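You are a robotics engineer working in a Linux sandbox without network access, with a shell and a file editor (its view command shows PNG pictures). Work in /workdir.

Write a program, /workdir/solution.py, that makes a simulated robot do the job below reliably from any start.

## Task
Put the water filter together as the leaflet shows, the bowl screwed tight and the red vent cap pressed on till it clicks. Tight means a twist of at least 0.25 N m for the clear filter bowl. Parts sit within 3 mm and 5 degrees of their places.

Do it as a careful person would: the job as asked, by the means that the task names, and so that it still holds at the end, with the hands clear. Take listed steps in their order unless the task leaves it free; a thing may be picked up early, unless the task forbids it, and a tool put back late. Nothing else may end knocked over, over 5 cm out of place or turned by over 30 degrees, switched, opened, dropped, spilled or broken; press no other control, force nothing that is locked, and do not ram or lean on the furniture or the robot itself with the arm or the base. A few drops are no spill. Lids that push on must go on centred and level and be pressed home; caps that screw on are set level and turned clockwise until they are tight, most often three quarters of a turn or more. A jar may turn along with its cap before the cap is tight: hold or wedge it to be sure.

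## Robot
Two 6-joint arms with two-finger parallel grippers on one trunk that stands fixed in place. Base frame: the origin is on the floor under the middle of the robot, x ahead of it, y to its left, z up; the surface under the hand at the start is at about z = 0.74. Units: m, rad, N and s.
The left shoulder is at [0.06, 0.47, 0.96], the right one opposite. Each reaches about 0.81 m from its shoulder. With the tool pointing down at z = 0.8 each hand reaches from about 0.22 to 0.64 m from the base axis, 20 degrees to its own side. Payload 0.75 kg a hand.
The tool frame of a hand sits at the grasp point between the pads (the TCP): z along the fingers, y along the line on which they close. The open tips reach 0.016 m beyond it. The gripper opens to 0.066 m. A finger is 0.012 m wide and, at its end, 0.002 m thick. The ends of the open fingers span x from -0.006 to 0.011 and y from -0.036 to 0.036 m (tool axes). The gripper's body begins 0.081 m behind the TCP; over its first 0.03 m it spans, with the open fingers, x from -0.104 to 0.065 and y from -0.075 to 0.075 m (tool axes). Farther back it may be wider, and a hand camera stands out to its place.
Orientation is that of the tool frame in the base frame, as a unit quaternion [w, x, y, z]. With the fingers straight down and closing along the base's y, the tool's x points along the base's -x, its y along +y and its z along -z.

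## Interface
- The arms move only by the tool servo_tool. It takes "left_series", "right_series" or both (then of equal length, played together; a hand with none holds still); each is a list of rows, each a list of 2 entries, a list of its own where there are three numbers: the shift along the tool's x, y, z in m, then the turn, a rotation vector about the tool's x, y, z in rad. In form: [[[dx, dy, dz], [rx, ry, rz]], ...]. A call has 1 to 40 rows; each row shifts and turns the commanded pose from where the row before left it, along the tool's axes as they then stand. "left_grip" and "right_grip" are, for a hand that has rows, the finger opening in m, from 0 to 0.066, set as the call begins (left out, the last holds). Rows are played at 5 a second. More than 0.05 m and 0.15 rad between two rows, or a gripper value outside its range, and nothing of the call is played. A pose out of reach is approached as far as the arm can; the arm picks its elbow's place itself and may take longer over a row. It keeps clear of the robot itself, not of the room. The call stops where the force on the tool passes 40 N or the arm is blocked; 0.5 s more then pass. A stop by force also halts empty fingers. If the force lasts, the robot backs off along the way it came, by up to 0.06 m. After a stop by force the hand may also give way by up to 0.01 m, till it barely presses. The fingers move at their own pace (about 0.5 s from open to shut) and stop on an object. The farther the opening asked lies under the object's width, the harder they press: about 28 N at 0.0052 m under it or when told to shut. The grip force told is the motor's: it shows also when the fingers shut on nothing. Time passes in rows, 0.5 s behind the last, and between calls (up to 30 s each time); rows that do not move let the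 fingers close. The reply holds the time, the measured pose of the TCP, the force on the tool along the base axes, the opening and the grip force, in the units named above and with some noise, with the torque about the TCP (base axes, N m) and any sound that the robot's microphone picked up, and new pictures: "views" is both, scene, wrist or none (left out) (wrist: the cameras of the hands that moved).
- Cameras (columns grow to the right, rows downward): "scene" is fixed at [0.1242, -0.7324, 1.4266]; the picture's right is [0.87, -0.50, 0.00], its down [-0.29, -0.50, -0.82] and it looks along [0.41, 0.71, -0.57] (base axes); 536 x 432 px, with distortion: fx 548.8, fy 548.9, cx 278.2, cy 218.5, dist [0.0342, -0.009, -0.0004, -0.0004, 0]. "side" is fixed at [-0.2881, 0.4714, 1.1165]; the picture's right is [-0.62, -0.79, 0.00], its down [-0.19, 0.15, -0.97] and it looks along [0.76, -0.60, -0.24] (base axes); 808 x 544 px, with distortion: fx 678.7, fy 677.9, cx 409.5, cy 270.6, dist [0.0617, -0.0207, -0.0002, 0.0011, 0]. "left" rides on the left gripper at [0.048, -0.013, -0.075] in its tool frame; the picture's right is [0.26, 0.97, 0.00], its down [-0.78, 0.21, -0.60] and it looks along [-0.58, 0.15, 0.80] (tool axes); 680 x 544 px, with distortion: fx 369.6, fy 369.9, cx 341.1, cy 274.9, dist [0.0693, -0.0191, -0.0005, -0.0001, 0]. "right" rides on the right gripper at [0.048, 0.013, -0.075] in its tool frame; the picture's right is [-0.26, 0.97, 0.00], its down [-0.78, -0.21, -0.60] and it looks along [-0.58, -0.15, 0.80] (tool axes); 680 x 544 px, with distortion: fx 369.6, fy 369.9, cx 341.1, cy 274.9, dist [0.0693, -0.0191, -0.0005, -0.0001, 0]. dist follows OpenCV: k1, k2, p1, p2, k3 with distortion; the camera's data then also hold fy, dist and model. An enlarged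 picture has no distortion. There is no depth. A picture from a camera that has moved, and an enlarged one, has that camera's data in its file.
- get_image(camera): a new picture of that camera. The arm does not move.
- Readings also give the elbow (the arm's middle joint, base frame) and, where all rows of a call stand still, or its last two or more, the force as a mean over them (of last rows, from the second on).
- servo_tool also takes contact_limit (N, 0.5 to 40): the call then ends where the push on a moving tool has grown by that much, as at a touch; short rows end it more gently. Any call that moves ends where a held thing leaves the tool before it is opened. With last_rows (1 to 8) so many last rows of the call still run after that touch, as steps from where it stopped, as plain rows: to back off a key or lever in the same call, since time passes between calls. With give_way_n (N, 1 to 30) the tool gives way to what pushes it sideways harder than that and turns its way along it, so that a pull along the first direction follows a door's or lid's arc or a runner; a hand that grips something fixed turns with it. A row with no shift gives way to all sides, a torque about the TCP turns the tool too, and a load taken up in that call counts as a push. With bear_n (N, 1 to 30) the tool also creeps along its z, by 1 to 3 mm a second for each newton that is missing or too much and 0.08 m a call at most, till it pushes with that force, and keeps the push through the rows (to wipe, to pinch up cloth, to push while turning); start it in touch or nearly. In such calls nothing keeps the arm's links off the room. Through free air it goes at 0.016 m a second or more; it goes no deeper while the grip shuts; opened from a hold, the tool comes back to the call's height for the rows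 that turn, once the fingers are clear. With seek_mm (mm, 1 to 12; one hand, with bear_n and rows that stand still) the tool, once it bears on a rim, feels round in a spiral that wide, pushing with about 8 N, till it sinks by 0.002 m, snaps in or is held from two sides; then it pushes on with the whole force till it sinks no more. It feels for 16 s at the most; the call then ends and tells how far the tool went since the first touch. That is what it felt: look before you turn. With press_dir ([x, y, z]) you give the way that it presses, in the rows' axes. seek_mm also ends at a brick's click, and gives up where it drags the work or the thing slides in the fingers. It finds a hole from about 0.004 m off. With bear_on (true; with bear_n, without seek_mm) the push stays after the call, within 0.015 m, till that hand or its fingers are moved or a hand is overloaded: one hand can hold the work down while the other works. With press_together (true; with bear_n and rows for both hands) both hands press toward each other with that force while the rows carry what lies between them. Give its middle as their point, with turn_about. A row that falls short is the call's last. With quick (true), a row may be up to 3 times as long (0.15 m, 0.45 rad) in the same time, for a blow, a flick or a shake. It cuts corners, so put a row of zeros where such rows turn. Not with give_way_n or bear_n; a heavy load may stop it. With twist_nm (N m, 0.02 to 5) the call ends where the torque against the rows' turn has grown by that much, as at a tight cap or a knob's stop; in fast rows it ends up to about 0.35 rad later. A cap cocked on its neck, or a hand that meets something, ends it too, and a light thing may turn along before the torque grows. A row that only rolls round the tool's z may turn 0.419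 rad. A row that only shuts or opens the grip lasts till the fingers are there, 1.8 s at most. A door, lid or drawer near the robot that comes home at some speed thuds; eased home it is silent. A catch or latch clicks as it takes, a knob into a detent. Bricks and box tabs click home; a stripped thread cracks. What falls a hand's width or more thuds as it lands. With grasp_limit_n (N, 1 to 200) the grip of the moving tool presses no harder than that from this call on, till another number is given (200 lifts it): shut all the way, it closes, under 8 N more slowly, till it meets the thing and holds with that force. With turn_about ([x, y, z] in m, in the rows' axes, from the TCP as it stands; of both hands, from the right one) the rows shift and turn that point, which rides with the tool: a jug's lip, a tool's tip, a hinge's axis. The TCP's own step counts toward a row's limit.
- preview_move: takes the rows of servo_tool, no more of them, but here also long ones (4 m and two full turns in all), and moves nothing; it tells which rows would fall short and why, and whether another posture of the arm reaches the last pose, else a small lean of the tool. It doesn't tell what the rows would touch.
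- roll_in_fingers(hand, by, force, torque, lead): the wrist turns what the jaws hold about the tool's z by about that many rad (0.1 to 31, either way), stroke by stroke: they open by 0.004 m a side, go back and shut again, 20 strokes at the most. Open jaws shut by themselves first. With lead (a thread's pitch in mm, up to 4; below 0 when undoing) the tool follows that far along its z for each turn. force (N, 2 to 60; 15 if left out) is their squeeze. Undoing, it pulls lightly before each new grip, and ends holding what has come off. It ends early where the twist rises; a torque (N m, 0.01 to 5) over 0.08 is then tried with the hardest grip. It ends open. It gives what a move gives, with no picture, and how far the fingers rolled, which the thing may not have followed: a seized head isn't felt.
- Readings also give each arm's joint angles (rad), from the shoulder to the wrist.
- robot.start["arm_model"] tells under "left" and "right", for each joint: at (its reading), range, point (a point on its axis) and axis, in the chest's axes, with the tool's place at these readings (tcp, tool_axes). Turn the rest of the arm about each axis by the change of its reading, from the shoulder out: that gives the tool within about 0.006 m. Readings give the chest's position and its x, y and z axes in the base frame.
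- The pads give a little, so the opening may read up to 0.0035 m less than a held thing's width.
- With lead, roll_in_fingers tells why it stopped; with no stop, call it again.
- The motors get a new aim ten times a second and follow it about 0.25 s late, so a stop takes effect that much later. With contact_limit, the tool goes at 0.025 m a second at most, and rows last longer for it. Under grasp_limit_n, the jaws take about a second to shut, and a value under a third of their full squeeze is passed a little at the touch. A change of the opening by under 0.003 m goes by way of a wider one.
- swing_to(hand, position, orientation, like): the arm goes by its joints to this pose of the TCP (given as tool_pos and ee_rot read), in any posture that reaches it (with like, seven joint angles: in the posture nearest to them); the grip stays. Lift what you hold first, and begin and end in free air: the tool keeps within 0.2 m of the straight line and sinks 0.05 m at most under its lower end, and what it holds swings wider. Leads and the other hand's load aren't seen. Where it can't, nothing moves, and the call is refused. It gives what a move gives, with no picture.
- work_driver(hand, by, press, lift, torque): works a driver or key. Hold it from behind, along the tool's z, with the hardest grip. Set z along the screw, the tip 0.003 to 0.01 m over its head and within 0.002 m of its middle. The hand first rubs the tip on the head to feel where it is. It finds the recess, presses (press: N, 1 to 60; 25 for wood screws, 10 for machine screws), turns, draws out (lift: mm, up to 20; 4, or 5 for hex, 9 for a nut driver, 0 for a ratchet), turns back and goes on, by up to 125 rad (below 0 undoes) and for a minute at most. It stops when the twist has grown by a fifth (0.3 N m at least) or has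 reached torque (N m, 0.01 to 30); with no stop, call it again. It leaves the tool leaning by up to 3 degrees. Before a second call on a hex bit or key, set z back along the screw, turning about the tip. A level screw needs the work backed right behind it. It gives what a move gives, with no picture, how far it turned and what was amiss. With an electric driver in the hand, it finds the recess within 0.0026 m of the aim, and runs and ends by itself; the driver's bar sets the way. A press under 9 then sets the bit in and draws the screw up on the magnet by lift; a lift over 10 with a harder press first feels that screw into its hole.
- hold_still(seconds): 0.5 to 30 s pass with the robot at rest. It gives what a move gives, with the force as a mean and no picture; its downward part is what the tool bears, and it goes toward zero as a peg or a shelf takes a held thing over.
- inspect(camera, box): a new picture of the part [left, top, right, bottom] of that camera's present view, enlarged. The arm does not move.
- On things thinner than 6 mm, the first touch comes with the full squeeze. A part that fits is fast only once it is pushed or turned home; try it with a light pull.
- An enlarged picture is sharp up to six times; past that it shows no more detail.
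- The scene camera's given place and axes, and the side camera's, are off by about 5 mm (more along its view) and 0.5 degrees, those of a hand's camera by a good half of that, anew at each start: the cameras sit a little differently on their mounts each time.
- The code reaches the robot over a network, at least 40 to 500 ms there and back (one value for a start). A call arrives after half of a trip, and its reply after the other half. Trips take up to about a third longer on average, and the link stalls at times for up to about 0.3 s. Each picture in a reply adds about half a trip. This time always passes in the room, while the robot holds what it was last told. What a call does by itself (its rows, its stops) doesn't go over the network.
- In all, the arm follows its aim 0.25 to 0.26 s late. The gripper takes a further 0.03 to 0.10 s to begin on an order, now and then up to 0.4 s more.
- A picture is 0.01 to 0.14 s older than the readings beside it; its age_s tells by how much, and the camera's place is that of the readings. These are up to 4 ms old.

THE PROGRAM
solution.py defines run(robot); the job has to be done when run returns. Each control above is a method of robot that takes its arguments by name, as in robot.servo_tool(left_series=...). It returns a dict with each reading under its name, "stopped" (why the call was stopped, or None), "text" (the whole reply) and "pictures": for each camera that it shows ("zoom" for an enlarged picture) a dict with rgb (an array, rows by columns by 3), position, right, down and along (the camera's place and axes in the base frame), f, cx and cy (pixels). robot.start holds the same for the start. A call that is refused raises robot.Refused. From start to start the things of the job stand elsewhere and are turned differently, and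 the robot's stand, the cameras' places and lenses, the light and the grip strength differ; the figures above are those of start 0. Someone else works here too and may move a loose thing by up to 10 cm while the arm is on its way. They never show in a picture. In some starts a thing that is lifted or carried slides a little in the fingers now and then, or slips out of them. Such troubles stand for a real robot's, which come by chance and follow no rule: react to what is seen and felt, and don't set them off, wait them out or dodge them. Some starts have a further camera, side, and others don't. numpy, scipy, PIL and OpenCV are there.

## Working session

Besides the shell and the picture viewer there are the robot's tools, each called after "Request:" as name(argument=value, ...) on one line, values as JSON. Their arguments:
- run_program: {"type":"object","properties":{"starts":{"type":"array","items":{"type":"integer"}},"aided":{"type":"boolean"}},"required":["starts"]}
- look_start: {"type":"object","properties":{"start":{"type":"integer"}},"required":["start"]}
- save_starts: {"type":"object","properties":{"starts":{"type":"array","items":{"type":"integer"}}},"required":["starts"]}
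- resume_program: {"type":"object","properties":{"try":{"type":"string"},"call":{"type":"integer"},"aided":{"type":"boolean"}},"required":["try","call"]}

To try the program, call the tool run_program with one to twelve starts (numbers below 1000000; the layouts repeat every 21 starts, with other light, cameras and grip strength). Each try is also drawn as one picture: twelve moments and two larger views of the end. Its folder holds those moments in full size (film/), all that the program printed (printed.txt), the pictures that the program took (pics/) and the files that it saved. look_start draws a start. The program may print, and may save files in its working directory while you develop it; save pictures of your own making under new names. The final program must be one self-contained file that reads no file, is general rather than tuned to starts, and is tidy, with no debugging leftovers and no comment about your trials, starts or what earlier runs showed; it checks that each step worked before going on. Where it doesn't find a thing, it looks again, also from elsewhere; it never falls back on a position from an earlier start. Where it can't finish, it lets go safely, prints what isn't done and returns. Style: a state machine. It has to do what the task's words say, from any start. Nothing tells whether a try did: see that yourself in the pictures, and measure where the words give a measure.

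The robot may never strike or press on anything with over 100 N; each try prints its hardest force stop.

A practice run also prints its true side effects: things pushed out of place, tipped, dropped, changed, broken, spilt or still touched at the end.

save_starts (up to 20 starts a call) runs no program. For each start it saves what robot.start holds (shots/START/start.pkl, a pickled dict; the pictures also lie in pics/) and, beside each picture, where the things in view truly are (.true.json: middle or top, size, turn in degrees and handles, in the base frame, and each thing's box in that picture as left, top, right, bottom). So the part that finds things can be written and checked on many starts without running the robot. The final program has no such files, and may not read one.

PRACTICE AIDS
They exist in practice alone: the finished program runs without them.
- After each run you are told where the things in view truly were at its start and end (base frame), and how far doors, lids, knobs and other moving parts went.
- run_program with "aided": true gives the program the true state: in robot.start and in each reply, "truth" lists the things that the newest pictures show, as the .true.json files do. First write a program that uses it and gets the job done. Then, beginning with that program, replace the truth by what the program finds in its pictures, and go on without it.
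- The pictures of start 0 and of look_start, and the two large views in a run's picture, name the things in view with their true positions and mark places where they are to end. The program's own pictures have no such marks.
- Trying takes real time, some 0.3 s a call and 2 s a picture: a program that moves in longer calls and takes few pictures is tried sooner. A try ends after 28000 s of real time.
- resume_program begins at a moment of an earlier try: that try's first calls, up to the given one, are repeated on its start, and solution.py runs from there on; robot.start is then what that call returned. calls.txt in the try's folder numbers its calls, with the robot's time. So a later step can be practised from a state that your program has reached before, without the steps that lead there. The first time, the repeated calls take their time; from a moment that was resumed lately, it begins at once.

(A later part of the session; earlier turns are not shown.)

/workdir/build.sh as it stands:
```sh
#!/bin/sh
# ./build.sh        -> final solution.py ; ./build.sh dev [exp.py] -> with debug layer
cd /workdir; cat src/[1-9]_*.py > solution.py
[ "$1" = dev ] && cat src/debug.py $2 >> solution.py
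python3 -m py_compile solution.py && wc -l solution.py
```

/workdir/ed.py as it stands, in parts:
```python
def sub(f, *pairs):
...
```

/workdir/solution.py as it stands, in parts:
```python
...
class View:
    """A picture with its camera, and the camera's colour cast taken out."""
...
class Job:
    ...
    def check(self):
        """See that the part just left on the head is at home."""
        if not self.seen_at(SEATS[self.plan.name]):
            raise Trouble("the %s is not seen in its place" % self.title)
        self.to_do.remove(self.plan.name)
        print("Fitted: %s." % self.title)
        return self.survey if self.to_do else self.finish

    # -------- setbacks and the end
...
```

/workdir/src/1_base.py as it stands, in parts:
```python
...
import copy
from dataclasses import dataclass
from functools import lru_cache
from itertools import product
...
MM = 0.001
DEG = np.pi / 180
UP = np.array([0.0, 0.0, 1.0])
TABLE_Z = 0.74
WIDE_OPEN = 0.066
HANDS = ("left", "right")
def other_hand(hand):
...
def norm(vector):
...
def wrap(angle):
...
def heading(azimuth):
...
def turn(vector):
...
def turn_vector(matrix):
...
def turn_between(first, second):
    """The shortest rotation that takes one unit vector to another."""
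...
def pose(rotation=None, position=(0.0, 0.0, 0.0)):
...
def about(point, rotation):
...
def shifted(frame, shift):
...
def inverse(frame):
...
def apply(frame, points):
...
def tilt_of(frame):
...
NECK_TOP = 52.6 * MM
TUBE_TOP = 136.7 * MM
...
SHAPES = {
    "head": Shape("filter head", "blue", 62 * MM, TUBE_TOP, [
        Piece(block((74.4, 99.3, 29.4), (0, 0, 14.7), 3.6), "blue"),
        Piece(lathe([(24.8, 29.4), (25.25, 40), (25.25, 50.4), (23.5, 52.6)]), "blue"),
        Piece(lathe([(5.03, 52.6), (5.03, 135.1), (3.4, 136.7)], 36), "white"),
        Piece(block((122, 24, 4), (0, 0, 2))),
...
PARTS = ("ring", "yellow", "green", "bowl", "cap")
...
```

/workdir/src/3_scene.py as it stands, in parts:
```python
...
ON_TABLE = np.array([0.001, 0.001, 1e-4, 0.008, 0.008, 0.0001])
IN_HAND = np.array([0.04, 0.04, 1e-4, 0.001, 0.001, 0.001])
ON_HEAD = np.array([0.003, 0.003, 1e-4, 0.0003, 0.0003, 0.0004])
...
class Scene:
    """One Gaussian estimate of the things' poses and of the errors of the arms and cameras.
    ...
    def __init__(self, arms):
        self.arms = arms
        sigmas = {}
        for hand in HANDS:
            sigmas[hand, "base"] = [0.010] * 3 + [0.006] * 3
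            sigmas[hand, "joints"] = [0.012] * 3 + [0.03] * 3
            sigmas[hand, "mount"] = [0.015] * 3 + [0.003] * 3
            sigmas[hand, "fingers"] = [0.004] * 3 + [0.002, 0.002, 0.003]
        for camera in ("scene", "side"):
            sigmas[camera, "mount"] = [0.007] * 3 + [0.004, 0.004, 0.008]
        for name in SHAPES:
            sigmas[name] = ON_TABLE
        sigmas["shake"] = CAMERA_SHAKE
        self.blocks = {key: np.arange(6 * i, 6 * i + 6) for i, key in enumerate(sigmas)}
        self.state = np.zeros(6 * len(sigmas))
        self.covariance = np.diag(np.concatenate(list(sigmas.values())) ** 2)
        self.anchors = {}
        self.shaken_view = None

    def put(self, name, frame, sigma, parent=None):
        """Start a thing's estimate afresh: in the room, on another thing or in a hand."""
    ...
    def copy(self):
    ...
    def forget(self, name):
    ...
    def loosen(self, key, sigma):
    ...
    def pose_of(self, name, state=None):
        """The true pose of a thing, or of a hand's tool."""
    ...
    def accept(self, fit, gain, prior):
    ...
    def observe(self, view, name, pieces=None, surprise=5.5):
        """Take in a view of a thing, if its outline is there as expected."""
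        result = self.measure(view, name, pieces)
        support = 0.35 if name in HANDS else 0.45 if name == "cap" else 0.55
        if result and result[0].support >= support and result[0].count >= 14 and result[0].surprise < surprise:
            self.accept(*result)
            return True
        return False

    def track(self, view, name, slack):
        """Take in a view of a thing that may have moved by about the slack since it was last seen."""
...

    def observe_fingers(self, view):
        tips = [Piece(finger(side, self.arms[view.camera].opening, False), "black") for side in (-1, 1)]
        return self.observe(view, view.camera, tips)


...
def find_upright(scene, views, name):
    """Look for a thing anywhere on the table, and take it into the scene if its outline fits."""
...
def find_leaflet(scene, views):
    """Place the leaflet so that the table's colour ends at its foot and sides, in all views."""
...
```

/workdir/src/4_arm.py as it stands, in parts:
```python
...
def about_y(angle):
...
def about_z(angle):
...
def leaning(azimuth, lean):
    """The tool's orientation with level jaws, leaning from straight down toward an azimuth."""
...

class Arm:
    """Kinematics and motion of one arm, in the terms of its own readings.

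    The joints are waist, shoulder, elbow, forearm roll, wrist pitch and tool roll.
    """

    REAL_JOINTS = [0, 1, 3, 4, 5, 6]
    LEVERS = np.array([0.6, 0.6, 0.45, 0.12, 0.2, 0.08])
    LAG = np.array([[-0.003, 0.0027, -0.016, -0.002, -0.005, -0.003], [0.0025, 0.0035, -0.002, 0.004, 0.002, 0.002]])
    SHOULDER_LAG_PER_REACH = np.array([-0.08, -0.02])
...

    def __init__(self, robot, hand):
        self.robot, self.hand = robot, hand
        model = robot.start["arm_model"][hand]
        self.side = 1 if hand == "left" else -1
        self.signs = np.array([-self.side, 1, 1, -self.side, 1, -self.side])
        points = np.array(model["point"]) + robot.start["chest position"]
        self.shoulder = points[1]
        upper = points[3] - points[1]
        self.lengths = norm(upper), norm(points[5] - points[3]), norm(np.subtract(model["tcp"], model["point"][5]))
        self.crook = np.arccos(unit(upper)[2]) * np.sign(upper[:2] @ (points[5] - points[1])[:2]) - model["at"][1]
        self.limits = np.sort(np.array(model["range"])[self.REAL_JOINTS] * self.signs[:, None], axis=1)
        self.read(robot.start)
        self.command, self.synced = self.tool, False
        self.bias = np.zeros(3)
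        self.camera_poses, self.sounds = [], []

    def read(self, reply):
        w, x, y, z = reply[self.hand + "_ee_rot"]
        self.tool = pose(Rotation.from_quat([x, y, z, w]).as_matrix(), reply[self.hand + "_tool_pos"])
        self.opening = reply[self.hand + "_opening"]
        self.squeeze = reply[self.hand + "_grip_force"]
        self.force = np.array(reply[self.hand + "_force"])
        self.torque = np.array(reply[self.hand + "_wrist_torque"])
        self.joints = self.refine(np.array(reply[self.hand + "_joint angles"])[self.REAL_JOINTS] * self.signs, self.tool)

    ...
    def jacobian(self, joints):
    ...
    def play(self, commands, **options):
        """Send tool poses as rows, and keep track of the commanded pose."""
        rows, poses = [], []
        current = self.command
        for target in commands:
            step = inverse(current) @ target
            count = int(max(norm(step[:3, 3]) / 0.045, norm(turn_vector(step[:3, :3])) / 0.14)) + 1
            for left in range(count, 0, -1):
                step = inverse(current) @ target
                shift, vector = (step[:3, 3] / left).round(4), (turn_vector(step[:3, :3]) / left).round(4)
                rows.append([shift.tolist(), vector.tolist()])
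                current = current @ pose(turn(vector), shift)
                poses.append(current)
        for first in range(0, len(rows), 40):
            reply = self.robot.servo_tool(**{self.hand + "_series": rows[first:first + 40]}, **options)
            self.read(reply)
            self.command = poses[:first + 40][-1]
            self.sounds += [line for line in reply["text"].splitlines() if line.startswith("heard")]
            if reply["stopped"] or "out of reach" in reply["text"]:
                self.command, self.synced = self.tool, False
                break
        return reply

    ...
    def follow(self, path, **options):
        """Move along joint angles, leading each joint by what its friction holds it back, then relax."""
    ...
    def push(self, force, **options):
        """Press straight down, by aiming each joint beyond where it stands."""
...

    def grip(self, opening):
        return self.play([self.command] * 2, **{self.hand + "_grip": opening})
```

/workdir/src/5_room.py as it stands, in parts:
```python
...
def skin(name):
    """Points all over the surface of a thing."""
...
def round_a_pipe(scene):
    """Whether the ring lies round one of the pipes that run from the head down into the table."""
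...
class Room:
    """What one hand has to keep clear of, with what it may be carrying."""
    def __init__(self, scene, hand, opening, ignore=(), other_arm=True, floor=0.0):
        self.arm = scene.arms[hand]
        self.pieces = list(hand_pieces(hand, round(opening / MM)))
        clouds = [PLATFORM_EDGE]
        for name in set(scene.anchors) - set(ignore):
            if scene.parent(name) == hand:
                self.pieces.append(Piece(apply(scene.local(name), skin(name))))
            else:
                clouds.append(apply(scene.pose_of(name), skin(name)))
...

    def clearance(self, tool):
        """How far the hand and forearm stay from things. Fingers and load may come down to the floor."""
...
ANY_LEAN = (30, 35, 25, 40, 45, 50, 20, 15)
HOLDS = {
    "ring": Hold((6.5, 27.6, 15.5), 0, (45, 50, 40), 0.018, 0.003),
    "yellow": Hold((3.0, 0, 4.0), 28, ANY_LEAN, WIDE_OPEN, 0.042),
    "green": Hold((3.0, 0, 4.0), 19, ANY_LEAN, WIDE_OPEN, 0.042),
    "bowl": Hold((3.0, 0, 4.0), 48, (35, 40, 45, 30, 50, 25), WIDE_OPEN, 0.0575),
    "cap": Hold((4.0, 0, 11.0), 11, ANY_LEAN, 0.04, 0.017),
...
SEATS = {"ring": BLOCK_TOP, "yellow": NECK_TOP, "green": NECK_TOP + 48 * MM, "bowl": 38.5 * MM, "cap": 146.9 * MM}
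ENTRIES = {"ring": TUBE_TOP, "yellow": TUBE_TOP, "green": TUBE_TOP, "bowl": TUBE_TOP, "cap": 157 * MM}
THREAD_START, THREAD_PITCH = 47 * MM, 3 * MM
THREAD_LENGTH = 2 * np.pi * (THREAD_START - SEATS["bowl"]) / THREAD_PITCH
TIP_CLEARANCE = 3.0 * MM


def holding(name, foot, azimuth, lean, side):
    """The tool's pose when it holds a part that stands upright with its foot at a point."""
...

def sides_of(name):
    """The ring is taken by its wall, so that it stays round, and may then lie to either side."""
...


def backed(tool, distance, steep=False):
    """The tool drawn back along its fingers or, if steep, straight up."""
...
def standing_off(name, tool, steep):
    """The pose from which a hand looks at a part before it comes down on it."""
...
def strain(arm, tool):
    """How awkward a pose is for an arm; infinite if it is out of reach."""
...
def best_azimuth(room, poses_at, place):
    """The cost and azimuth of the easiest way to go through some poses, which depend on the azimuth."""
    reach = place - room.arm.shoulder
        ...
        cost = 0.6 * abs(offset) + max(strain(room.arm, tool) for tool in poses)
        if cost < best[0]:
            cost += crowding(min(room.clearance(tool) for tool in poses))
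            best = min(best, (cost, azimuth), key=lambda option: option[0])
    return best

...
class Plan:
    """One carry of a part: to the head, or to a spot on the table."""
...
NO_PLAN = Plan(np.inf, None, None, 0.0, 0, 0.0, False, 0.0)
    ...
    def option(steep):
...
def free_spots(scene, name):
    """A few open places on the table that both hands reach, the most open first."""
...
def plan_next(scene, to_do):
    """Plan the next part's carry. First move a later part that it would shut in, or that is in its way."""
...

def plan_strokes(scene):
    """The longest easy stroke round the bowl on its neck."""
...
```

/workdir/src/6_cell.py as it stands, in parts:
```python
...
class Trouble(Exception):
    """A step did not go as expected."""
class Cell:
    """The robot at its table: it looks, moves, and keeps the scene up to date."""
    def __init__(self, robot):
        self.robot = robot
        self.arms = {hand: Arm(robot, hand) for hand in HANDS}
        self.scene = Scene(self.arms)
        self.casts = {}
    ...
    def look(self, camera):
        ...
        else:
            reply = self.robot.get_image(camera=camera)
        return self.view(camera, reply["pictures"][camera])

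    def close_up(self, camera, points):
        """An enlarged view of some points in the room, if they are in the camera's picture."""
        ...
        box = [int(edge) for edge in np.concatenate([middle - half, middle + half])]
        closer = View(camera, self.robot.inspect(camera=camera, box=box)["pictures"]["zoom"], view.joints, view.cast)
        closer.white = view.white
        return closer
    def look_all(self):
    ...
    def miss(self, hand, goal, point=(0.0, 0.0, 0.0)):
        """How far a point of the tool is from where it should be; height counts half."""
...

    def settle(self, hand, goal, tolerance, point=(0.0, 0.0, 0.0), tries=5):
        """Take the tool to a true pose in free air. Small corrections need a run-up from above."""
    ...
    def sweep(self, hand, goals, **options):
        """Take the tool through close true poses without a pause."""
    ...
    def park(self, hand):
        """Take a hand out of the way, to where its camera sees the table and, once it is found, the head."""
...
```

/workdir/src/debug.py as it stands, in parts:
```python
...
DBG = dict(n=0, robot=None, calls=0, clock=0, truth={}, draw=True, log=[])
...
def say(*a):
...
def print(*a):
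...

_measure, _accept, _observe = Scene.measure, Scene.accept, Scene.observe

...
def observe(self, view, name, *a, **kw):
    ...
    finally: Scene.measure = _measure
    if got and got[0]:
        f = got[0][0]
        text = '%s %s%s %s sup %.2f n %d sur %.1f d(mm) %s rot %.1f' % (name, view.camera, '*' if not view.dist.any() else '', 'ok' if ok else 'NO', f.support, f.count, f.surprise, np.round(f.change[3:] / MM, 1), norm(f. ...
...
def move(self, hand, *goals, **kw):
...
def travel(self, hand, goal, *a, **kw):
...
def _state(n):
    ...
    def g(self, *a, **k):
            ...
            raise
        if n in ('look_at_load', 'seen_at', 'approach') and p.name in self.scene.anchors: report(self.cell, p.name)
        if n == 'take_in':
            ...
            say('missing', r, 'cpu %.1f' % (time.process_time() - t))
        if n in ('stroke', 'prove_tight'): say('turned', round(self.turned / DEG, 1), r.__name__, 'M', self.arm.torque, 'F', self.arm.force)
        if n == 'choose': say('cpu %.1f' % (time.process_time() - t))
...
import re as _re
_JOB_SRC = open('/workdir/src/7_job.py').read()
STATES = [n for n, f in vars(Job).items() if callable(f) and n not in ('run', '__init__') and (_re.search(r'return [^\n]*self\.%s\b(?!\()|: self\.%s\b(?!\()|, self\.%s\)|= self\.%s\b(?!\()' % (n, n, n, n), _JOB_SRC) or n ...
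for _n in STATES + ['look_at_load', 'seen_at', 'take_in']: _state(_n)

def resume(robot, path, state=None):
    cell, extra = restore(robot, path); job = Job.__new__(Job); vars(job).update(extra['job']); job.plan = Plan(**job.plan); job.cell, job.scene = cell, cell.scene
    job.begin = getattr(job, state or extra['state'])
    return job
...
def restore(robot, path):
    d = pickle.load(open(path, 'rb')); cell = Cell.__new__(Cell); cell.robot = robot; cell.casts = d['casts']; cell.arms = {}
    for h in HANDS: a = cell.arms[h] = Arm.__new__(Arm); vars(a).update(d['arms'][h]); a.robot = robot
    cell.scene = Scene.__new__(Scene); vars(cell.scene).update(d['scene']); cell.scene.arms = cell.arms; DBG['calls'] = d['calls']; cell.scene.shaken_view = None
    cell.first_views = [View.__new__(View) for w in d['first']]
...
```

```bash
cd /workdir
cat > tmp/p.py <<'EOF'
from ed import *
# ---- arm
sub('src/4_arm.py',
 ("    def __init__(self, robot, hand):\n        self.robot, self.hand = robot, hand\n",
  "    def __init__(self, robot, hand, sounds):\n        self.robot, self.hand, self.sounds = robot, hand, sounds\n"),
 ("        self.camera_poses, self.sounds = [], []\n", "        self.camera_poses = []\n"),
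 ("""            self.sounds += [line for line in reply["text"].splitlines() if line.startswith("heard")]\n""", ""),
 ("""        self.squeeze = reply[self.hand + "_grip_force"]
        self.force = np.array(reply[self.hand + "_force"])
        self.torque = np.array(reply[self.hand + "_wrist_torque"])
""", """        self.sounds += heard_in(reply)
"""),
 ("class Arm:\n", '''def heard_in(reply):
    return [line for line in reply.get("text", "").splitlines() if line.startswith("heard")]


class Arm:
'''),
 ("    def grip(self, opening):", '''    def give(self):
        """How far the tool turns about the vertical for each N m of twist."""
        return float((self.jacobian(self.joints)[1][5] ** 2 / self.STIFFNESS).sum())

    def grip(self, opening):'''))
# ---- scene
sub('src/3_scene.py',
 ("        self.anchors = {}\n", "        self.anchors = {}\n        self.mishaps = []\n"),
 ("    def observe_fingers(self, view):", '''    def recognise(self, views, name, frames, sigma, parent):
        """Find a thing near one of several poses, and take it in there. If none fits, nothing changes."""
        best = 0.0, None
        for frame in frames:
            trial = self.copy()
            trial.put(name, frame, sigma, parent)
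            score = sum(max(trial.observe(view, name) - 0.45, 0.0) for view in views)
            best = max(best, (score, trial), key=lambda option: option[0])
        if best[0] < 0.15:
            return False
        vars(self).update(vars(best[1]))
        return True

    def observe_fingers(self, view):'''),
 ('''        """Take in a view of a thing, if its outline is there as expected."""''',
  '''        """Take in a view of a thing, if its outline is there as expected. Returns the share of it that is, or zero."""'''),
 ("""            self.accept(*result)
            return True
        return False
""", """            self.accept(*result)
            return result[0].support
        return 0.0
"""))
# ---- room
sub('src/5_room.py',
 ("THREAD_START, THREAD_PITCH = 47 * MM, 3 * MM", "THREAD_START, THREAD_PITCH = 47.5 * MM, 3 * MM"),
 ("        self.arm = scene.arms[hand]\n", "        self.arm = scene.arms[hand]\n        self.mishaps = [mishap[1:] for mishap in scene.mishaps if mishap[0] == hand]\n"),
 ('''    """The cost and azimuth of the easiest way to go through some poses, which depend on the azimuth."""''',
  '''    """The cost and azimuth of the easiest way to go through some poses. Ways that have failed before cost more."""'''),
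 ("""        if cost < best[0]:
            cost += crowding""", """        cost += sum(norm(where - place) < 0.02 and abs(wrap(way - azimuth)) < 12 * DEG for where, way in room.mishaps)
        if cost < best[0]:
            cost += crowding"""),
 ("def sides_of(name):", '''def pressing(name, foot, azimuth, lean):
    """The tool's pose with the fingertips on top of a part, on either side of its axis."""
    rotation = leaning(azimuth, lean)
    return pose(rotation, foot + SHAPES[name].height * UP - rotation @ FINGERTIP)


def sides_of(name):'''),
 ("TIP_CLEARANCE = 3.0 * MM\n", """TIP_CLEARANCE = 3.0 * MM
FINGERTIP = MM * np.array([8.0, 0.0, 16.5])
PRESS_OPENINGS = {"ring": 0.053, "yellow": 0.028, "green": 0.028, "cap": 0.005}
"""),
 ("def plan_strokes(scene):", '''def plan_press(scene, name):
    """The easiest way to press down a part that is on the head."""
    head = scene.pose_of("head")[:3, 3]
    floor = head[2] + max(SEATS[name] + SHAPES[name].height, NECK_TOP) + 3 * MM
    plans = []
    for hand in HANDS:
        room = Room(scene, hand, PRESS_OPENINGS[name], [name], other_arm=False, floor=floor)
        for rank, lean in enumerate(np.array(ANY_LEAN) * DEG):
            feet = head + SEATS[name] * UP, scene.pose_of(name)[:3, 3] + 0.02 * UP
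            cost, azimuth = best_azimuth(room, lambda azimuth: [pressing(name, foot, azimuth, lean) for foot in feet], head)
            plans.append(Plan(cost + 0.2 * rank, name, hand, lean, 1, azimuth, True, azimuth))
    return min([NO_PLAN] + plans, key=lambda plan: plan.cost)


def plan_strokes(scene):'''))
# ---- cell
sub('src/6_cell.py',
 ("        self.arms = {hand: Arm(robot, hand) for hand in HANDS}\n", "        self.sounds = []\n        self.arms = {hand: Arm(robot, hand, self.sounds) for hand in HANDS}\n"),
 ("""            reply = self.robot.get_image(camera=camera)
""", """            reply = self.robot.get_image(camera=camera)
            self.sounds += heard_in(reply)
"""),
 ("""        closer = View(camera, self.robot.inspect(camera=camera, box=box)["pictures"]["zoom"], view.joints, view.cast)
""", """        reply = self.robot.inspect(camera=camera, box=box)
        self.sounds += heard_in(reply)
        closer = View(camera, reply["pictures"]["zoom"], view.joints, view.cast)
"""),
 ("    def settle(self, hand,", '''    def move_freely(self, hand, goal, **options):
        """Take the tool straight to a true pose, where nothing should hold it back."""
        if self.move(hand, goal, **options)["stopped"] or self.miss(hand, goal) > 0.008:
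            raise Trouble("the %s hand is held back" % hand)

    def settle(self, hand,'''))
EOF
python3 tmp/p.py
cat > src/7_job.py <<'EOF'


# ---------------------------------------------------------------- the job

# Where else a hand's camera looks for a missing thing: x, y to its own side, z, azimuth and lean.
LOOKOUTS = [(0.28, 0.20, 1.02, 0, -15), (0.44, 0.30, 0.99, -65, 10), (0.30, 0.34, 1.0, 20, 0), (0.40, 0.14, 1.02, -10, 5)]
MOVED_ON_TABLE = np.array([0.0, 0.0, 0.0, 0.008, 0.008, 0.0])
SLID_IN_HAND = np.array([0.12, 0.12, 1e-4, 0.003, 0.003, 0.005])
LEFT_ON_HEAD = np.array([0.03, 0.03, 1e-4, 0.001, 0.001, 0.003])
TIGHT_TWIST, STOP_TWIST, TEST_TURN = 0.25, 0.4, 12 * DEG
MOST_SETBACKS = 14


class Job:
    """The state machine. Each state is a method that does one step, checks it and returns the next state."""

    def __init__(self, robot):
        self.cell = Cell(robot)
        self.scene = self.cell.scene
        self.to_do = list(PARTS)
        self.plan = NO_PLAN
        self.taken = None
        self.turned = 0.0
        self.tight = False

    def run(self):
        state, setbacks = self.begin, 0
        while state:
            try:
                state = state()
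            except (Trouble, self.cell.robot.Refused) as trouble:
                print("Setback: %s." % trouble)
                setbacks += 1
                state = self.recover if setbacks < MOST_SETBACKS else self.give_up

    # -------- what the states share

    @property
    def arm(self):
        return self.cell.arms[self.plan.hand]

    @property
    def tool(self):
        return self.scene.pose_of(self.plan.hand)

    @property
    def title(self):
        return SHAPES[self.plan.name].title

    def holds_part(self):
        width = HOLDS[self.plan.name].width
        return abs(self.arm.opening - width) < min(0.5 * width, 0.005)

    def is_loaded(self):
        name, hand = self.plan.name, self.plan.hand
        return name in self.scene.anchors and self.scene.parent(name) == hand and self.holds_part()

    def snapped(self):
        """Whether the cap was heard to snap on, and has not been heard to pop off since."""
        heard = " ".join(self.cell.sounds)
        return max(heard.rfind("snap"), heard.rfind("click")) > heard.rfind("pop")

    def above_head(self, height):
        return apply(self.scene.pose_of("head"), height * UP)

    def on_head(self, name):
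        """The pose of a part in the head's frame."""
        return inverse(self.scene.pose_of("head")) @ self.scene.pose_of(name)

    def stands_at(self, name, height):
        frame = self.on_head(name)
        return norm(frame[:3, 3] - height * UP) < 2.5 * MM and tilt_of(frame) < 4 * DEG

    def carrying(self, foot, azimuth=None):
        """The tool's pose that stands the held part upright with its foot at a point."""
        local = self.scene.local(self.plan.name)
        rotation = leaning(self.plan.place_azimuth if azimuth is None else azimuth, self.plan.lean)
        rotation = turn_between(rotation @ local[:3, 2], self.scene.pose_of("head")[:3, 2]) @ rotation
        return pose(rotation, foot - rotation @ local[:3, 3])

    def over_head(self, height, back=0.0):
        return self.carrying(self.above_head(height) - back * heading(self.plan.place_azimuth))

    def hover(self, height, tolerance):
        self.cell.settle(self.plan.hand, self.over_head(height), tolerance, self.scene.local(self.plan.name)[:3, 3])

    def find_bearings(self, view):
        """Refine where a view's camera is from the assembly in it."""
        fitted = [name for name in PARTS if name not in self.to_do]
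        for name in ["head"] + (["bowl"] if "bowl" in fitted else fitted[1:]):
            self.scene.observe(view, name, surprise=4.0)
        return view

    def own_view(self):
        return self.find_bearings(self.cell.look(self.plan.hand))

    def close_views(self, cameras, name):
        """Enlarged views of the assembly and a part, from those of the cameras that have both in sight."""
        points = np.vstack([apply(self.scene.pose_of(thing), skin(thing)) for thing in ("head", name)])
        views = [self.cell.close_up(camera, points) for camera in cameras]
        return [self.find_bearings(view) for view in views if view]

    def side_views(self):
        return self.close_views([other_hand(self.plan.hand)], self.plan.name)

    def see_load(self, from_side=False):
        """Check that the part is still held, and see how it sits in the fingers. Returns whether it was seen."""
        name, hand = self.plan.name, self.plan.hand
        views = [self.own_view()]
        if not self.holds_part():
            raise Trouble("the %s has slipped out of the fingers" % self.title)
        self.scene.loosen(name, 0.25 * IN_HAND)
        seen = self.scene.track(views[0], name, SLID_IN_HAND)
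        if from_side or not seen:
            views += self.side_views()
            seen = any([self.scene.track(view, name, SLID_IN_HAND) for view in views[1:]]) or seen
        pad = MM * np.array(HOLDS[name].pad) * [1, self.plan.side, 1]
        frames = [about(pad, about_y(pivot * DEG)) @ self.taken @ pose(None, -slide * SHAPES[name].height * UP)
                  for pivot in (0, -18, 18, -36, 36) for slide in (0.0, 0.15, 0.3, 0.45)]
        return seen or self.scene.recognise(views, name, frames, SLID_IN_HAND, hand)

    def look_at_load(self, from_side=False):
        """Make sure that the part still sits well enough in the fingers to be fitted."""
        if not self.see_load(from_side):
            raise Trouble("the %s is not seen where it was taken" % self.title)
        slip = inverse(self.taken) @ self.scene.local(self.plan.name)
        if tilt_of(slip) > 14 * DEG or norm(apply(slip, HOLDS[self.plan.name].height * MM * UP) - HOLDS[self.plan.name].height * MM * UP) > 0.009:
            raise Trouble("the %s has slid in the fingers" % self.title)

    def let_go(self, frame, sigma, parent=None):
        """Open the fingers, note where the part was left, and draw the hand back."""
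        name = self.plan.name
        self.arm.follow([self.arm.joints], **{self.plan.hand + "_grip": HOLDS[name].opening})
        self.arm.grip(HOLDS[name].opening)
        self.scene.put(name, frame, sigma, parent)
        self.cell.move_freely(self.plan.hand, backed(self.tool, 0.08 if name == "bowl" else 0.06))

    def take_in(self, views):
        """Bring the head and the loose parts up to date with some views. Returns what is missing."""
        for name in ["head"] + self.to_do:
            known = name in self.scene.anchors
            if known and (any([self.scene.observe(view, name) for view in views]) or name == "head"):
                continue
            last_seen = self.scene.pose_of(name) if known else None
            if find_upright(self.scene, views, name):
                for view in views:
                    self.scene.observe(view, name)
            elif known:
                self.scene.put(name, last_seen, ON_TABLE)
        return [name for name in ["head"] + self.to_do if name not in self.scene.anchors]

    # -------- finding and choosing

    def begin(self):
        for hand in HANDS:
            self.cell.park(hand)
        views = self.cell.first_views + [self.cell.look(hand) for hand in HANDS]
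        find_leaflet(self.scene, views)
        return self.search if self.take_in(views) else self.choose

    def survey(self):
        self.plan = NO_PLAN
        return self.search if self.take_in(self.cell.look_all()) else self.choose

    def search(self):
        """Look from other places until nothing is missing."""
        for (x, y, z, azimuth, lean), hand in product(LOOKOUTS, HANDS):
            arm = self.cell.arms[hand]
            goal = pose(leaning(arm.side * azimuth * DEG, lean * DEG), [x, arm.side * y, z])
            self.cell.park(other_hand(hand))
            if strain(arm, goal) < np.inf and Room(self.scene, hand, WIDE_OPEN).clearance(goal) > 0.02:
                self.cell.travel(hand, goal, WIDE_OPEN)
                if not self.take_in([self.cell.look(hand), self.cell.look("scene")]):
                    break
        for name in ("head", self.to_do[0]):
            if name not in self.scene.anchors:
                raise Trouble("the %s is not to be seen" % SHAPES[name].title)
        return self.choose

    def choose(self):
        name = self.to_do[0]
        if name == "ring" and round_a_pipe(self.scene):
            return self.examine_ring
        self.plan = plan_next(self.scene, self.to_do)
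        if self.plan is NO_PLAN:
            self.scene.forget(name)
            raise Trouble("no hand can get at the %s" % SHAPES[name].title)
        return self.approach

    def examine_ring(self):
        """Look closely at a ring that seems chained to a pipe. Only force would get it off."""
        if not any([self.scene.observe(view, "ring") for view in self.close_views(self.cell.casts, "ring")]):
            self.scene.forget("ring")
            raise Trouble("the ring is not where it seemed to be")
        if not round_a_pipe(self.scene):
            return self.choose
        print("The seal ring lies round a pipe that is fixed at both ends, and cannot be taken off it.")
        return self.give_up

    # -------- taking and carrying

    def approach(self):
        """Bring the open fingers round the part, looking at it on the way."""
        name, hand = self.plan.name, self.plan.hand
        planned = self.scene.pose_of(name)[:3, 3]

        def grasp():
            return holding(name, self.scene.pose_of(name)[:3, 3], self.plan.pick_azimuth, self.plan.lean, self.plan.side)

        def look():
            if not self.scene.track(self.own_view(), name, MOVED_ON_TABLE):
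                self.scene.forget(name)
                raise Trouble("the %s is not where it was" % self.title)
            if norm(self.scene.pose_of(name)[:3, 3] - planned) > 0.015:
                raise Trouble("the %s stands elsewhere than was planned for" % self.title)

        self.cell.park(other_hand(hand))
        self.cell.travel(hand, standing_off(name, grasp(), self.plan.steep), HOLDS[name].opening)
        self.scene.loosen(name, 0.15 * MOVED_ON_TABLE)
        look()
        self.cell.settle(hand, backed(grasp(), 0.085 if name == "bowl" else 0.03, self.plan.steep), 2 * MM)
        look()
        self.cell.settle(hand, grasp(), 1.3 * MM)
        return self.lift

    def lift(self):
        name, hand = self.plan.name, self.plan.hand
        self.arm.grip(0.0)
        self.cell.sounds.clear()
        if not self.holds_part():
            raise Trouble("the fingers did not close on the %s" % self.title)
        self.taken = inverse(self.tool) @ self.scene.pose_of(name)
        self.scene.put(name, self.taken, IN_HAND * [1, 1, 1, 2, 2, 2] if name == "ring" else IN_HAND, hand)
        self.cell.move_freely(hand, shifted(self.tool, 0.03 * UP))
        self.look_at_load()
        return self.carry if self.plan.spot is None else self.set_down

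    def set_down(self):
        """Stand the held part on its spot on the table."""
        name, hand, spot = self.plan.name, self.plan.hand, self.plan.spot
        if norm(self.scene.pose_of(name)[:3, 3] - spot) > 0.035:
            self.cell.travel(hand, self.carrying(spot + 0.03 * UP))
            self.see_load()
        if self.scene.pose_of(name)[2, 3] > TABLE_Z + 0.01:
            self.cell.settle(hand, self.carrying(spot + 0.008 * UP), 2 * MM)
        self.cell.move(hand, shifted(self.carrying(spot - 0.002 * UP), self.arm.bias), step=0.003)
        self.let_go(pose(None, [*self.scene.pose_of(name)[:2, 3], TABLE_Z]), 0.3 * ON_TABLE)
        if not self.scene.track(self.cell.look(hand), name, MOVED_ON_TABLE):
            self.scene.forget(name)
        return self.survey

    def carry(self):
        """Bring the held part over the assembly, and line it up by what the hands' cameras see of both."""
        top = ENTRIES[self.plan.name]
        self.cell.travel(self.plan.hand, self.over_head(top + 0.014, 0.07))
        self.look_at_load()
        self.hover(top + 0.012, 2 * MM)
        self.look_at_load(from_side=True)
        return {"ring": self.fit_ring, "bowl": self.fit_bowl, "cap": self.fit_cap}.get(self.plan.name, self.fit_cartridge)

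    # -------- fitting

    def enter(self, top, depth, needed):
        """Lower the held part over something that ends at a height.

        Each landing on the rim rules out a patch of places for the opening; the next try aims at the likeliest one left.
        """
        name, hand = self.plan.name, self.plan.hand
        axes = about_z(self.plan.place_azimuth)[:, :2]
        offsets = MM * np.stack(np.meshgrid(*[np.arange(-4, 4.1, 0.25)] * 2), -1)
        belief = (1 + ((offsets / [1.2 * MM, 0.8 * MM]) ** 2).sum(-1) / 4) ** -3
        self.hover(top + 0.006, 0.9 * MM)
        for _ in range(14):
            aim = offsets.reshape(-1, 2)[cv2.GaussianBlur(belief, (0, 0), 3).argmax()]
            shift = self.arm.bias + axes @ aim
            self.cell.move(hand, shifted(self.over_head(top + 0.01), shift), shifted(self.over_head(top - depth), shift), step=0.003)
            self.look_at_load(from_side=True)
            landed = axes.T @ (self.scene.pose_of(name)[:3, 3] - self.above_head(top))
            if self.on_head(name)[2, 3] < top - needed and norm(landed) < (1.2 * MM if name == "ring" else 4 * MM):
                return
            belief *= 1 - 0.85 * np.exp(-(np.linalg.norm(offsets - landed, axis=-1) / MM) ** 4)
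            self.arm.bias = np.clip(self.arm.bias + 0.4 * axes @ (aim - landed), -5 * MM, 5 * MM)
        raise Trouble("the %s does not go on" % self.title)

    def leave_on_head(self, height):
        self.let_go(pose(None, height * UP), LEFT_ON_HEAD, "head")

    def seen_at(self, height):
        """Whether the hands' cameras show the part level on the head at a height. If so, it is noted there."""
        name = self.plan.name
        views = [self.own_view()] + self.side_views()
        if not any([self.scene.observe(view, name) for view in views]) or not self.stands_at(name, height):
            return False
        self.scene.put(name, pose(None, height * UP), ON_HEAD, "head")
        return True

    def fit_ring(self):
        """The finger inside the ring cannot follow it down the neck, so the ring slides the rest of the way."""
        self.hover(NECK_TOP + 0.01, 1.5 * MM)
        self.look_at_load(from_side=True)
        self.enter(NECK_TOP, 0.002, 0.0)
        self.leave_on_head(SEATS["ring"])
        return self.check

    def fit_cartridge(self):
        seat = SEATS[self.plan.name]
        self.enter(TUBE_TOP, 0.009, 0.0035)
        self.cell.move(self.plan.hand, shifted(self.over_head(seat - 0.002), self.arm.bias), step=0.006)
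        self.leave_on_head(seat)
        return self.check

    def fit_bowl(self):
        self.hover(TUBE_TOP - 0.002, 1.2 * MM)
        self.hover(NECK_TOP + 0.012, 1.5 * MM)
        self.look_at_load(from_side=True)
        self.enter(NECK_TOP, 0.009, 0.004)
        self.turned = 0.0
        self.leave_on_head(THREAD_START)
        if not self.seen_at(THREAD_START):
            raise Trouble("the bowl does not sit level on the neck")
        return self.screw

    def round_bowl(self, azimuth):
        """The tool's pose with the fingers round the bowl, as deep as that has been screwed."""
        height = max(THREAD_START - THREAD_PITCH * self.turned / (2 * np.pi), SEATS["bowl"])
        return holding("bowl", self.above_head(height), azimuth, self.plan.lean, 1)

    def screw(self):
        """Bring the open fingers round the bowl on its neck. Strokes go from the pick to the place azimuth."""
        plan = plan_strokes(self.scene)
        if plan is NO_PLAN:
            raise Trouble("no hand can turn the bowl")
        self.plan = plan
        middle = (plan.pick_azimuth + plan.place_azimuth) / 2
        self.cell.park(other_hand(plan.hand))
        self.cell.travel(plan.hand, backed(self.round_bowl(middle), 0.08), WIDE_OPEN)
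        self.scene.observe(self.own_view(), "bowl", surprise=4.0)
        self.cell.settle(plan.hand, self.round_bowl(middle), 1.5 * MM)
        return self.stroke

    def turn_bowl(self, angle, step, **options):
        """Swing the open fingers back, grip the bowl, turn it clockwise and let go. Returns by how much the turn fell short."""
        hand, first = self.plan.hand, self.plan.pick_azimuth
        azimuth = first - wrap(first - np.arctan2(*self.tool[1::-1, 2]))
        self.cell.sweep(hand, [self.round_bowl(a) for a in np.linspace(azimuth, first, int(abs(first - azimuth) / (6 * DEG)) + 2)])
        self.arm.grip(0.0)
        if not self.holds_part():
            raise Trouble("the fingers did not close on the bowl")
        start, axis = self.tool, self.above_head(0.0)
        goals = [shifted(about(axis, about_z(-turned)) @ start, -0.003 * min(turned / (25 * DEG), 1) * UP)
                 for turned in np.linspace(0, angle, round(angle / step) + 1)[1:]]
        self.cell.sweep(hand, goals, **options)
        turned = -turn_vector(self.tool[:3, :3] @ start[:3, :3].T)[2]
        self.turned += turned
        self.arm.push(0.0, **{hand + "_grip": WIDE_OPEN})
        return angle - turned

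    def stroke(self):
        """Turn the bowl as far as the arm goes, and slowly near the end of its thread."""
        left = THREAD_LENGTH + TEST_TURN - self.turned
        if left < TEST_TURN:
            return self.prove_tight
        angle = min(self.plan.pick_azimuth - self.plan.place_azimuth, left)
        short = self.turn_bowl(angle, 2 * DEG if angle > left - TEST_TURN else 4 * DEG, twist_nm=STOP_TWIST)
        return self.prove_tight if short > 2 * DEG else self.stroke

    def prove_tight(self):
        """Try a short turn. The soft joints act as a spring: how far the hand falls short measures the twist."""
        if self.turned > 1.5 * THREAD_LENGTH:
            raise Trouble("the bowl turns without getting tight")
        twist = self.turn_bowl(TEST_TURN, 2 * DEG, twist_nm=2 * STOP_TWIST) / self.arm.give()
        if twist < TIGHT_TWIST:
            return self.stroke
        if self.turned < 0.8 * THREAD_LENGTH:
            raise Trouble("the bowl jams before it is screwed down")
        self.tight = True
        self.leave_on_head(SEATS["bowl"])
        return self.check

    def press_cap(self):
        """Press harder and harder, until the cap clicks."""
        for force in (5, 8, 12, 16, 21):
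            if not self.snapped():
                self.arm.push(force)

    def fit_cap(self):
        self.enter(ENTRIES["cap"], 0.007, 0.003)
        if not self.snapped():
            self.cell.move(self.plan.hand, shifted(self.over_head(SEATS["cap"] - 0.002), self.arm.bias), step=0.003)
        self.press_cap()
        self.arm.push(1.0, **{self.plan.hand + "_grip": HOLDS["cap"].opening})
        self.leave_on_head(SEATS["cap"])
        return self.check

    def check(self):
        """See that the part just left on the head is at home."""
        if not self.seen_at(SEATS[self.plan.name]):
            raise Trouble("the %s is not seen in its place" % self.title)
        return self.tick_off

    def tick_off(self):
        if self.plan.name == "cap" and not self.snapped():
            raise Trouble("the cap has not clicked on")
        self.to_do.remove(self.plan.name)
        print("Fitted: %s." % self.title)
        return self.survey if self.to_do else self.finish

    # -------- setbacks and the end

    def recover(self):
        """Choose a way on, by where the part of the failed step is."""
        name, hand = self.plan.name, self.plan.hand
        if hand is None:
            return self.survey
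        known = name in self.scene.anchors
        parent = self.scene.parent(name) if known else None
        if parent:
            self.scene.mishaps.append((hand, self.above_head(0.0), self.plan.place_azimuth))
        elif known:
            self.scene.mishaps.append((hand, self.scene.pose_of(name)[:3, 3], self.plan.pick_azimuth))
        if self.is_loaded():
            return self.put_back
        if parent == hand:
            self.scene.forget(name)
        self.withdraw()
        return self.review if parent and name == self.to_do[0] else self.survey

    def withdraw(self):
        """Open the fingers, and take the hand up and away."""
        hand = self.plan.hand
        self.arm.push(0.0, **{hand + "_grip": max(HOLDS[self.plan.name].opening, min(self.arm.opening, WIDE_OPEN))})
        self.cell.move(hand, backed(self.tool, 0.03, steep=True))
        self.cell.park(hand)

    def put_back(self):
        """Take the held part clear of the assembly and choose a spot to put it down, so as to take it afresh."""
        name, hand = self.plan.name, self.plan.hand
        x, y, z = self.on_head(name)[:3, 3]
        if np.hypot(x, y) < 0.03:
            self.cell.move_freely(hand, shifted(self.tool, max(ENTRIES[name] + 0.015 - z, 0.005) * UP), step=0.006)
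        foot = self.scene.pose_of(name)[:3, 3]
        if foot[2] < TABLE_Z + 0.035:
            options = [(0.0, self.plan.pick_azimuth, np.append(foot[:2], TABLE_Z))]
        else:
            room = Room(self.scene, hand, HOLDS[name].opening, other_arm=False)
            options = [(*best_azimuth(room, lambda azimuth: [self.carrying(spot + rise * UP, azimuth) for rise in (0, 0.03)], spot), spot)
                       for spot in free_spots(self.scene, name)]
        cost, azimuth, spot = min([(np.inf, None, None)] + options, key=lambda option: option[0])
        if cost == np.inf:
            raise Trouble("there is no place to put the %s down" % self.title)
        self.plan = replace(self.plan, place_azimuth=azimuth, spot=spot)
        return self.set_down

    def review(self):
        """See whether the part that was let go or lost is on the head, and whether it is at home there."""
        name = self.plan.name
        self.scene.put(name, pose(None, ENTRIES[name] * UP), LEFT_ON_HEAD, "head")
        self.cell.park(other_hand(self.plan.hand))
        views = self.close_views(self.cell.casts, name)
        highest = NECK_TOP if name in ("ring", "bowl") else ENTRIES[name]
        frames = [pose(None, height * UP) for height in np.arange(SEATS[name], highest + 0.004, 0.005)]
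        if not self.scene.recognise(views, name, frames, LEFT_ON_HEAD * [2, 2, 1, 2, 2, 1], "head"):
            self.scene.forget(name)
            return self.survey
        if self.stands_at(name, SEATS[name]) and {"bowl": self.tight, "cap": self.snapped()}.get(name, True):
            self.scene.put(name, pose(None, SEATS[name] * UP), ON_HEAD, "head")
            return self.tick_off
        if name != "bowl":
            return self.press_home
        self.turned = max(THREAD_START - self.on_head(name)[2, 3] - 1.5 * MM, 0.0) / THREAD_PITCH * 2 * np.pi
        return self.screw

    def press_home(self):
        """Push a part that has stuck on its way down with both fingertips."""
        name = self.plan.name
        plan = plan_press(self.scene, name)
        if plan is NO_PLAN:
            raise Trouble("no hand can press the %s down" % self.title)
        self.plan = plan
        frame = self.on_head(name)
        clear = max(frame[2, 3] + SHAPES[name].radius * np.sin(tilt_of(frame)), NECK_TOP - SHAPES[name].height) + 0.008

        def over(height):
            return pressing(name, self.above_head(height), plan.place_azimuth, plan.lean)

        self.cell.park(other_hand(plan.hand))
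        self.cell.travel(plan.hand, over(clear + 0.012), PRESS_OPENINGS[name])
        self.own_view()
        self.cell.settle(plan.hand, over(clear), 0.8 * MM, FINGERTIP)
        self.cell.move(plan.hand, shifted(over(SEATS[name] - 0.002), self.arm.bias), step=0.003)
        if name == "cap":
            self.press_cap()
        self.scene.put(name, pose(None, SEATS[name] * UP), LEFT_ON_HEAD, "head")
        self.cell.move_freely(plan.hand, over(clear), step=0.006)
        self.cell.move_freely(plan.hand, backed(self.tool, 0.05))
        return self.check

    def finish(self):
        for hand in HANDS:
            self.cell.park(hand)
        print("The filter is put together.")

    def give_up(self):
        """Put down what is held, take the hands away and tell what is left."""
        with suppress(Trouble, self.cell.robot.Refused):
            if self.is_loaded():
                self.put_back()
                self.set_down()
        with suppress(Trouble, self.cell.robot.Refused):
            if self.plan.hand:
                self.withdraw()
        print("Not done: %s." % (", ".join(SHAPES[name].title for name in self.to_do) or "taking the hands away"))


def run(robot):
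    Job(robot).run()
EOF
cat > tmp/p.py <<'EOF'
from ed import *
sub('src/1_base.py', ("from dataclasses import dataclass\n", "from contextlib import suppress\nfrom dataclasses import dataclass, replace\n"))
sub('src/7_job.py', ("""        self.to_do.remove(self.plan.name)
        print("Fitted: %s." % self.title)
""", """        self.to_do.remove(self.plan.name)
        print("Fitted: %s." % self.title)
        self.plan = NO_PLAN
"""), ("""        if tilt_of(slip) > 14 * DEG or norm(apply(slip, HOLDS[self.plan.name].height * MM * UP) - HOLDS[self.plan.name].height * MM * UP) > 0.009:
""", """        held = HOLDS[self.plan.name].height * MM * UP
        if tilt_of(slip) > 14 * DEG or norm(apply(slip, held) - held) > 0.009:
"""))
sub('src/debug.py',
 ("_measure, _accept, _observe =", """_read = Arm.read


def read(self, reply):
    _read(self, reply); self.squeeze = reply[self.hand + "_grip_force"]; self.force = np.array(reply[self.hand + "_force"]); self.torque = np.array(reply[self.hand + "_wrist_torque"])


Arm.read = read
_recognise = Scene.recognise


def recognise(self, views, name, *a):
    DBG['quiet'] = True; t = time.process_time()
    try: ok = _recognise(self, views, name, *a)
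    finally: DBG['quiet'] = False
    say('   recognise', name, ok, 'cpu %.1f' % (time.process_time() - t))
    for v in views: self.copy().observe(v, name)
    return ok


Scene.recognise = recognise
_measure, _accept, _observe ="""),
 ("    if got and got[0]:\n", "    if got and got[0] and not DBG.get('quiet'):\n"),
 ("if n in ('look_at_load', 'seen_at', 'approach') and", "if n in ('see_load', 'seen_at', 'approach', 'review') and"),
 ("['look_at_load', 'seen_at', 'take_in']", "['see_load', 'seen_at', 'take_in', 'turn_bowl']"),
 ("if n in ('stroke', 'prove_tight'): say('turned', round(self.turned / DEG, 1), r.__name__,", "if n == 'turn_bowl': say('turned', round(self.turned / DEG, 1), 'short %.1f twist %.2f' % (r / DEG, r / self.arm.give()),"),
 ("cell.casts = d['casts']; cell.arms = {}\n", "cell.casts = d['casts']; cell.arms = {}; cell.sounds = d['arms']['left']['sounds']\n"),
 ("a.robot = robot\n", "a.robot = robot; a.sounds = cell.sounds\n"),
 ("vars(cell.scene).update(d['scene']);", "cell.scene.mishaps = []; vars(cell.scene).update(d['scene']);"),
 ("job = Job.__new__(Job); vars(job)", "job = Job.__new__(Job); job.tight = False; job.taken = None; vars(job)"),
 ("    job.begin = getattr", "    if job.taken is None and job.plan.name in job.scene.anchors: job.taken = job.scene.local(job.plan.name)\n    job.begin = getattr"))
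EOF
python3 tmp/p.py
cat > e11.py <<'EOF'

def experiment(robot):
    resume(robot, '/workdir/runs/028_start9/keep_035_recover.pkl').run()
EOF
./build.sh dev e11.py; python3 -c "
import solution as s; print(s.STATES)"
```

```text
2225 solution.py
['begin', 'survey', 'search', 'choose', 'examine_ring', 'approach', 'lift', 'set_down', 'carry', 'fit_ring', 'fit_cartridge', 'fit_bowl', 'screw', 'stroke', 'prove_tight', 'fit_cap', 'check', 'tick_off', 'recover', 'put_back', 'review', 'press_home', 'finish', 'give_up']
```

Request:
resume_program(try="028_start9", call=35, aided=true)

```text
start 9: the program crashed; ended at 81 s after 0 calls; force stops 1, the hardest at 56 N; side effects: filter seal is still touched; picture: runs/030_start9/film.png
truly, at the start (base frame, m): black seal ring middle [0.466, 0.27, 0.744], turned 147.0 degrees; yellow softener cartridge middle [0.463, -0.109, 0.764], turned -14.0 degrees; green carbon cartridge middle [0.489, 0.137, 0.756], turned -143.0 degrees; clear filter bowl middle [0.557, -0.158, 0.799], turned 166.0 degrees; red vent cap middle [0.639, 0.316, 0.748], turned 33.0 degrees
truly, at the end (base frame, m): black seal ring middle [0.57, 0.051, 0.793], turned 118.0 degrees; yellow softener cartridge middle [0.463, -0.109, 0.764], turned -14.0 degrees; green carbon cartridge middle [0.489, 0.137, 0.756], turned -143.0 degrees; clear filter bowl middle [0.557, -0.158, 0.799], turned 166.0 degrees; red vent cap middle [0.639, 0.316, 0.748], turned 33.0 degrees; leaflet middle [0.817, 0.03, 0.873], turned -91.0 degrees
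Traceback (most recent call last):
  File "solution.py", line 2221, in run
    try: (globals().get('experiment') or _run)(Spy(robot))
         ~~~~~~~~~~~~~~~~~~~~~~~~~~~~~~~~~~~~~^^^^^^^^^^^^
  File "solution.py", line 2225, in experiment
    resume(robot, '/workdir/runs/028_start9/keep_035_recover.pkl').run()
    ~~~~~~~~~~~~~~~~~~~~~~~~~~~~~~~~~~~~~~~~~~~~~~~~~~~~~~~~~~~~~~~~~~^^
  File "solution.py", line 1530, in run
    state = state()
  File "solution.py", line 2176, in g
    keep(self.cell, '%03d_%s' % (DBG['calls'], n), job={k: vars(v) if isinstance(v, Plan) else v for k, v in vars(self).items() if k not in ('cell', 'scene')}, state=n)
    ~~~~^^^^^^^^^^^^^^^^^^^^^^^^^^^^^^^^^^^^^^^^^^^^^^^^^^^^^^^^^^^^^^^^^^^^^^^^^^^^^^^^^^^^^^^^^^^^^^^^^^^^^^^^^^^^^^^^^^^^^^^^^^^^^^^^^^^^^^^^^^^^^^^^^^^^^^^^^^^^^^^^
  File "solution.py", line 2208, in keep
    pickle.dump(d, open('keep_%s.pkl' % tag, 'wb'))
    ~~~~~~~~~~~^^^^^^^^^^^^^^^^^^^^^^^^^^^^^^^^^^^^
_pickle.PicklingError: Can't pickle <class '<run_path>.Job'>: import of module '<run_path>' failed
```

```bash
cd /workdir; sed -i "s/if k not in ('cell', 'scene')}/if k not in ('cell', 'scene', 'begin')}/" src/debug.py; ./build.sh dev e11.py
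```

```text
2225 solution.py
```

Request:
resume_program(try="028_start9", call=35, aided=true)

```text
start 9: the program ran to its end; ended at 722 s after 267 calls; force stops 0; side effects: none; picture: runs/031_start9/film.png
truly, at the start (base frame, m): black seal ring middle [0.466, 0.27, 0.744], turned 147.0 degrees; yellow softener cartridge middle [0.463, -0.109, 0.764], turned -14.0 degrees; green carbon cartridge middle [0.489, 0.137, 0.756], turned -143.0 degrees; clear filter bowl middle [0.557, -0.158, 0.799], turned 166.0 degrees; red vent cap middle [0.639, 0.316, 0.748], turned 33.0 degrees
truly, at the end (base frame, m): black seal ring middle [0.57, 0.05, 0.774], turned 116.0 degrees; yellow softener cartridge middle [0.57, 0.05, 0.817], turned 4.0 degrees; green carbon cartridge middle [0.57, 0.05, 0.857], turned -159.0 degrees; clear filter bowl middle [0.57, 0.05, 0.838], turned -143.0 degrees; red vent cap middle [0.57, 0.05, 0.896], turned 7.0 degrees
[141] Setback: the right hand does not come to its place.
[302] The filter is put together.
```

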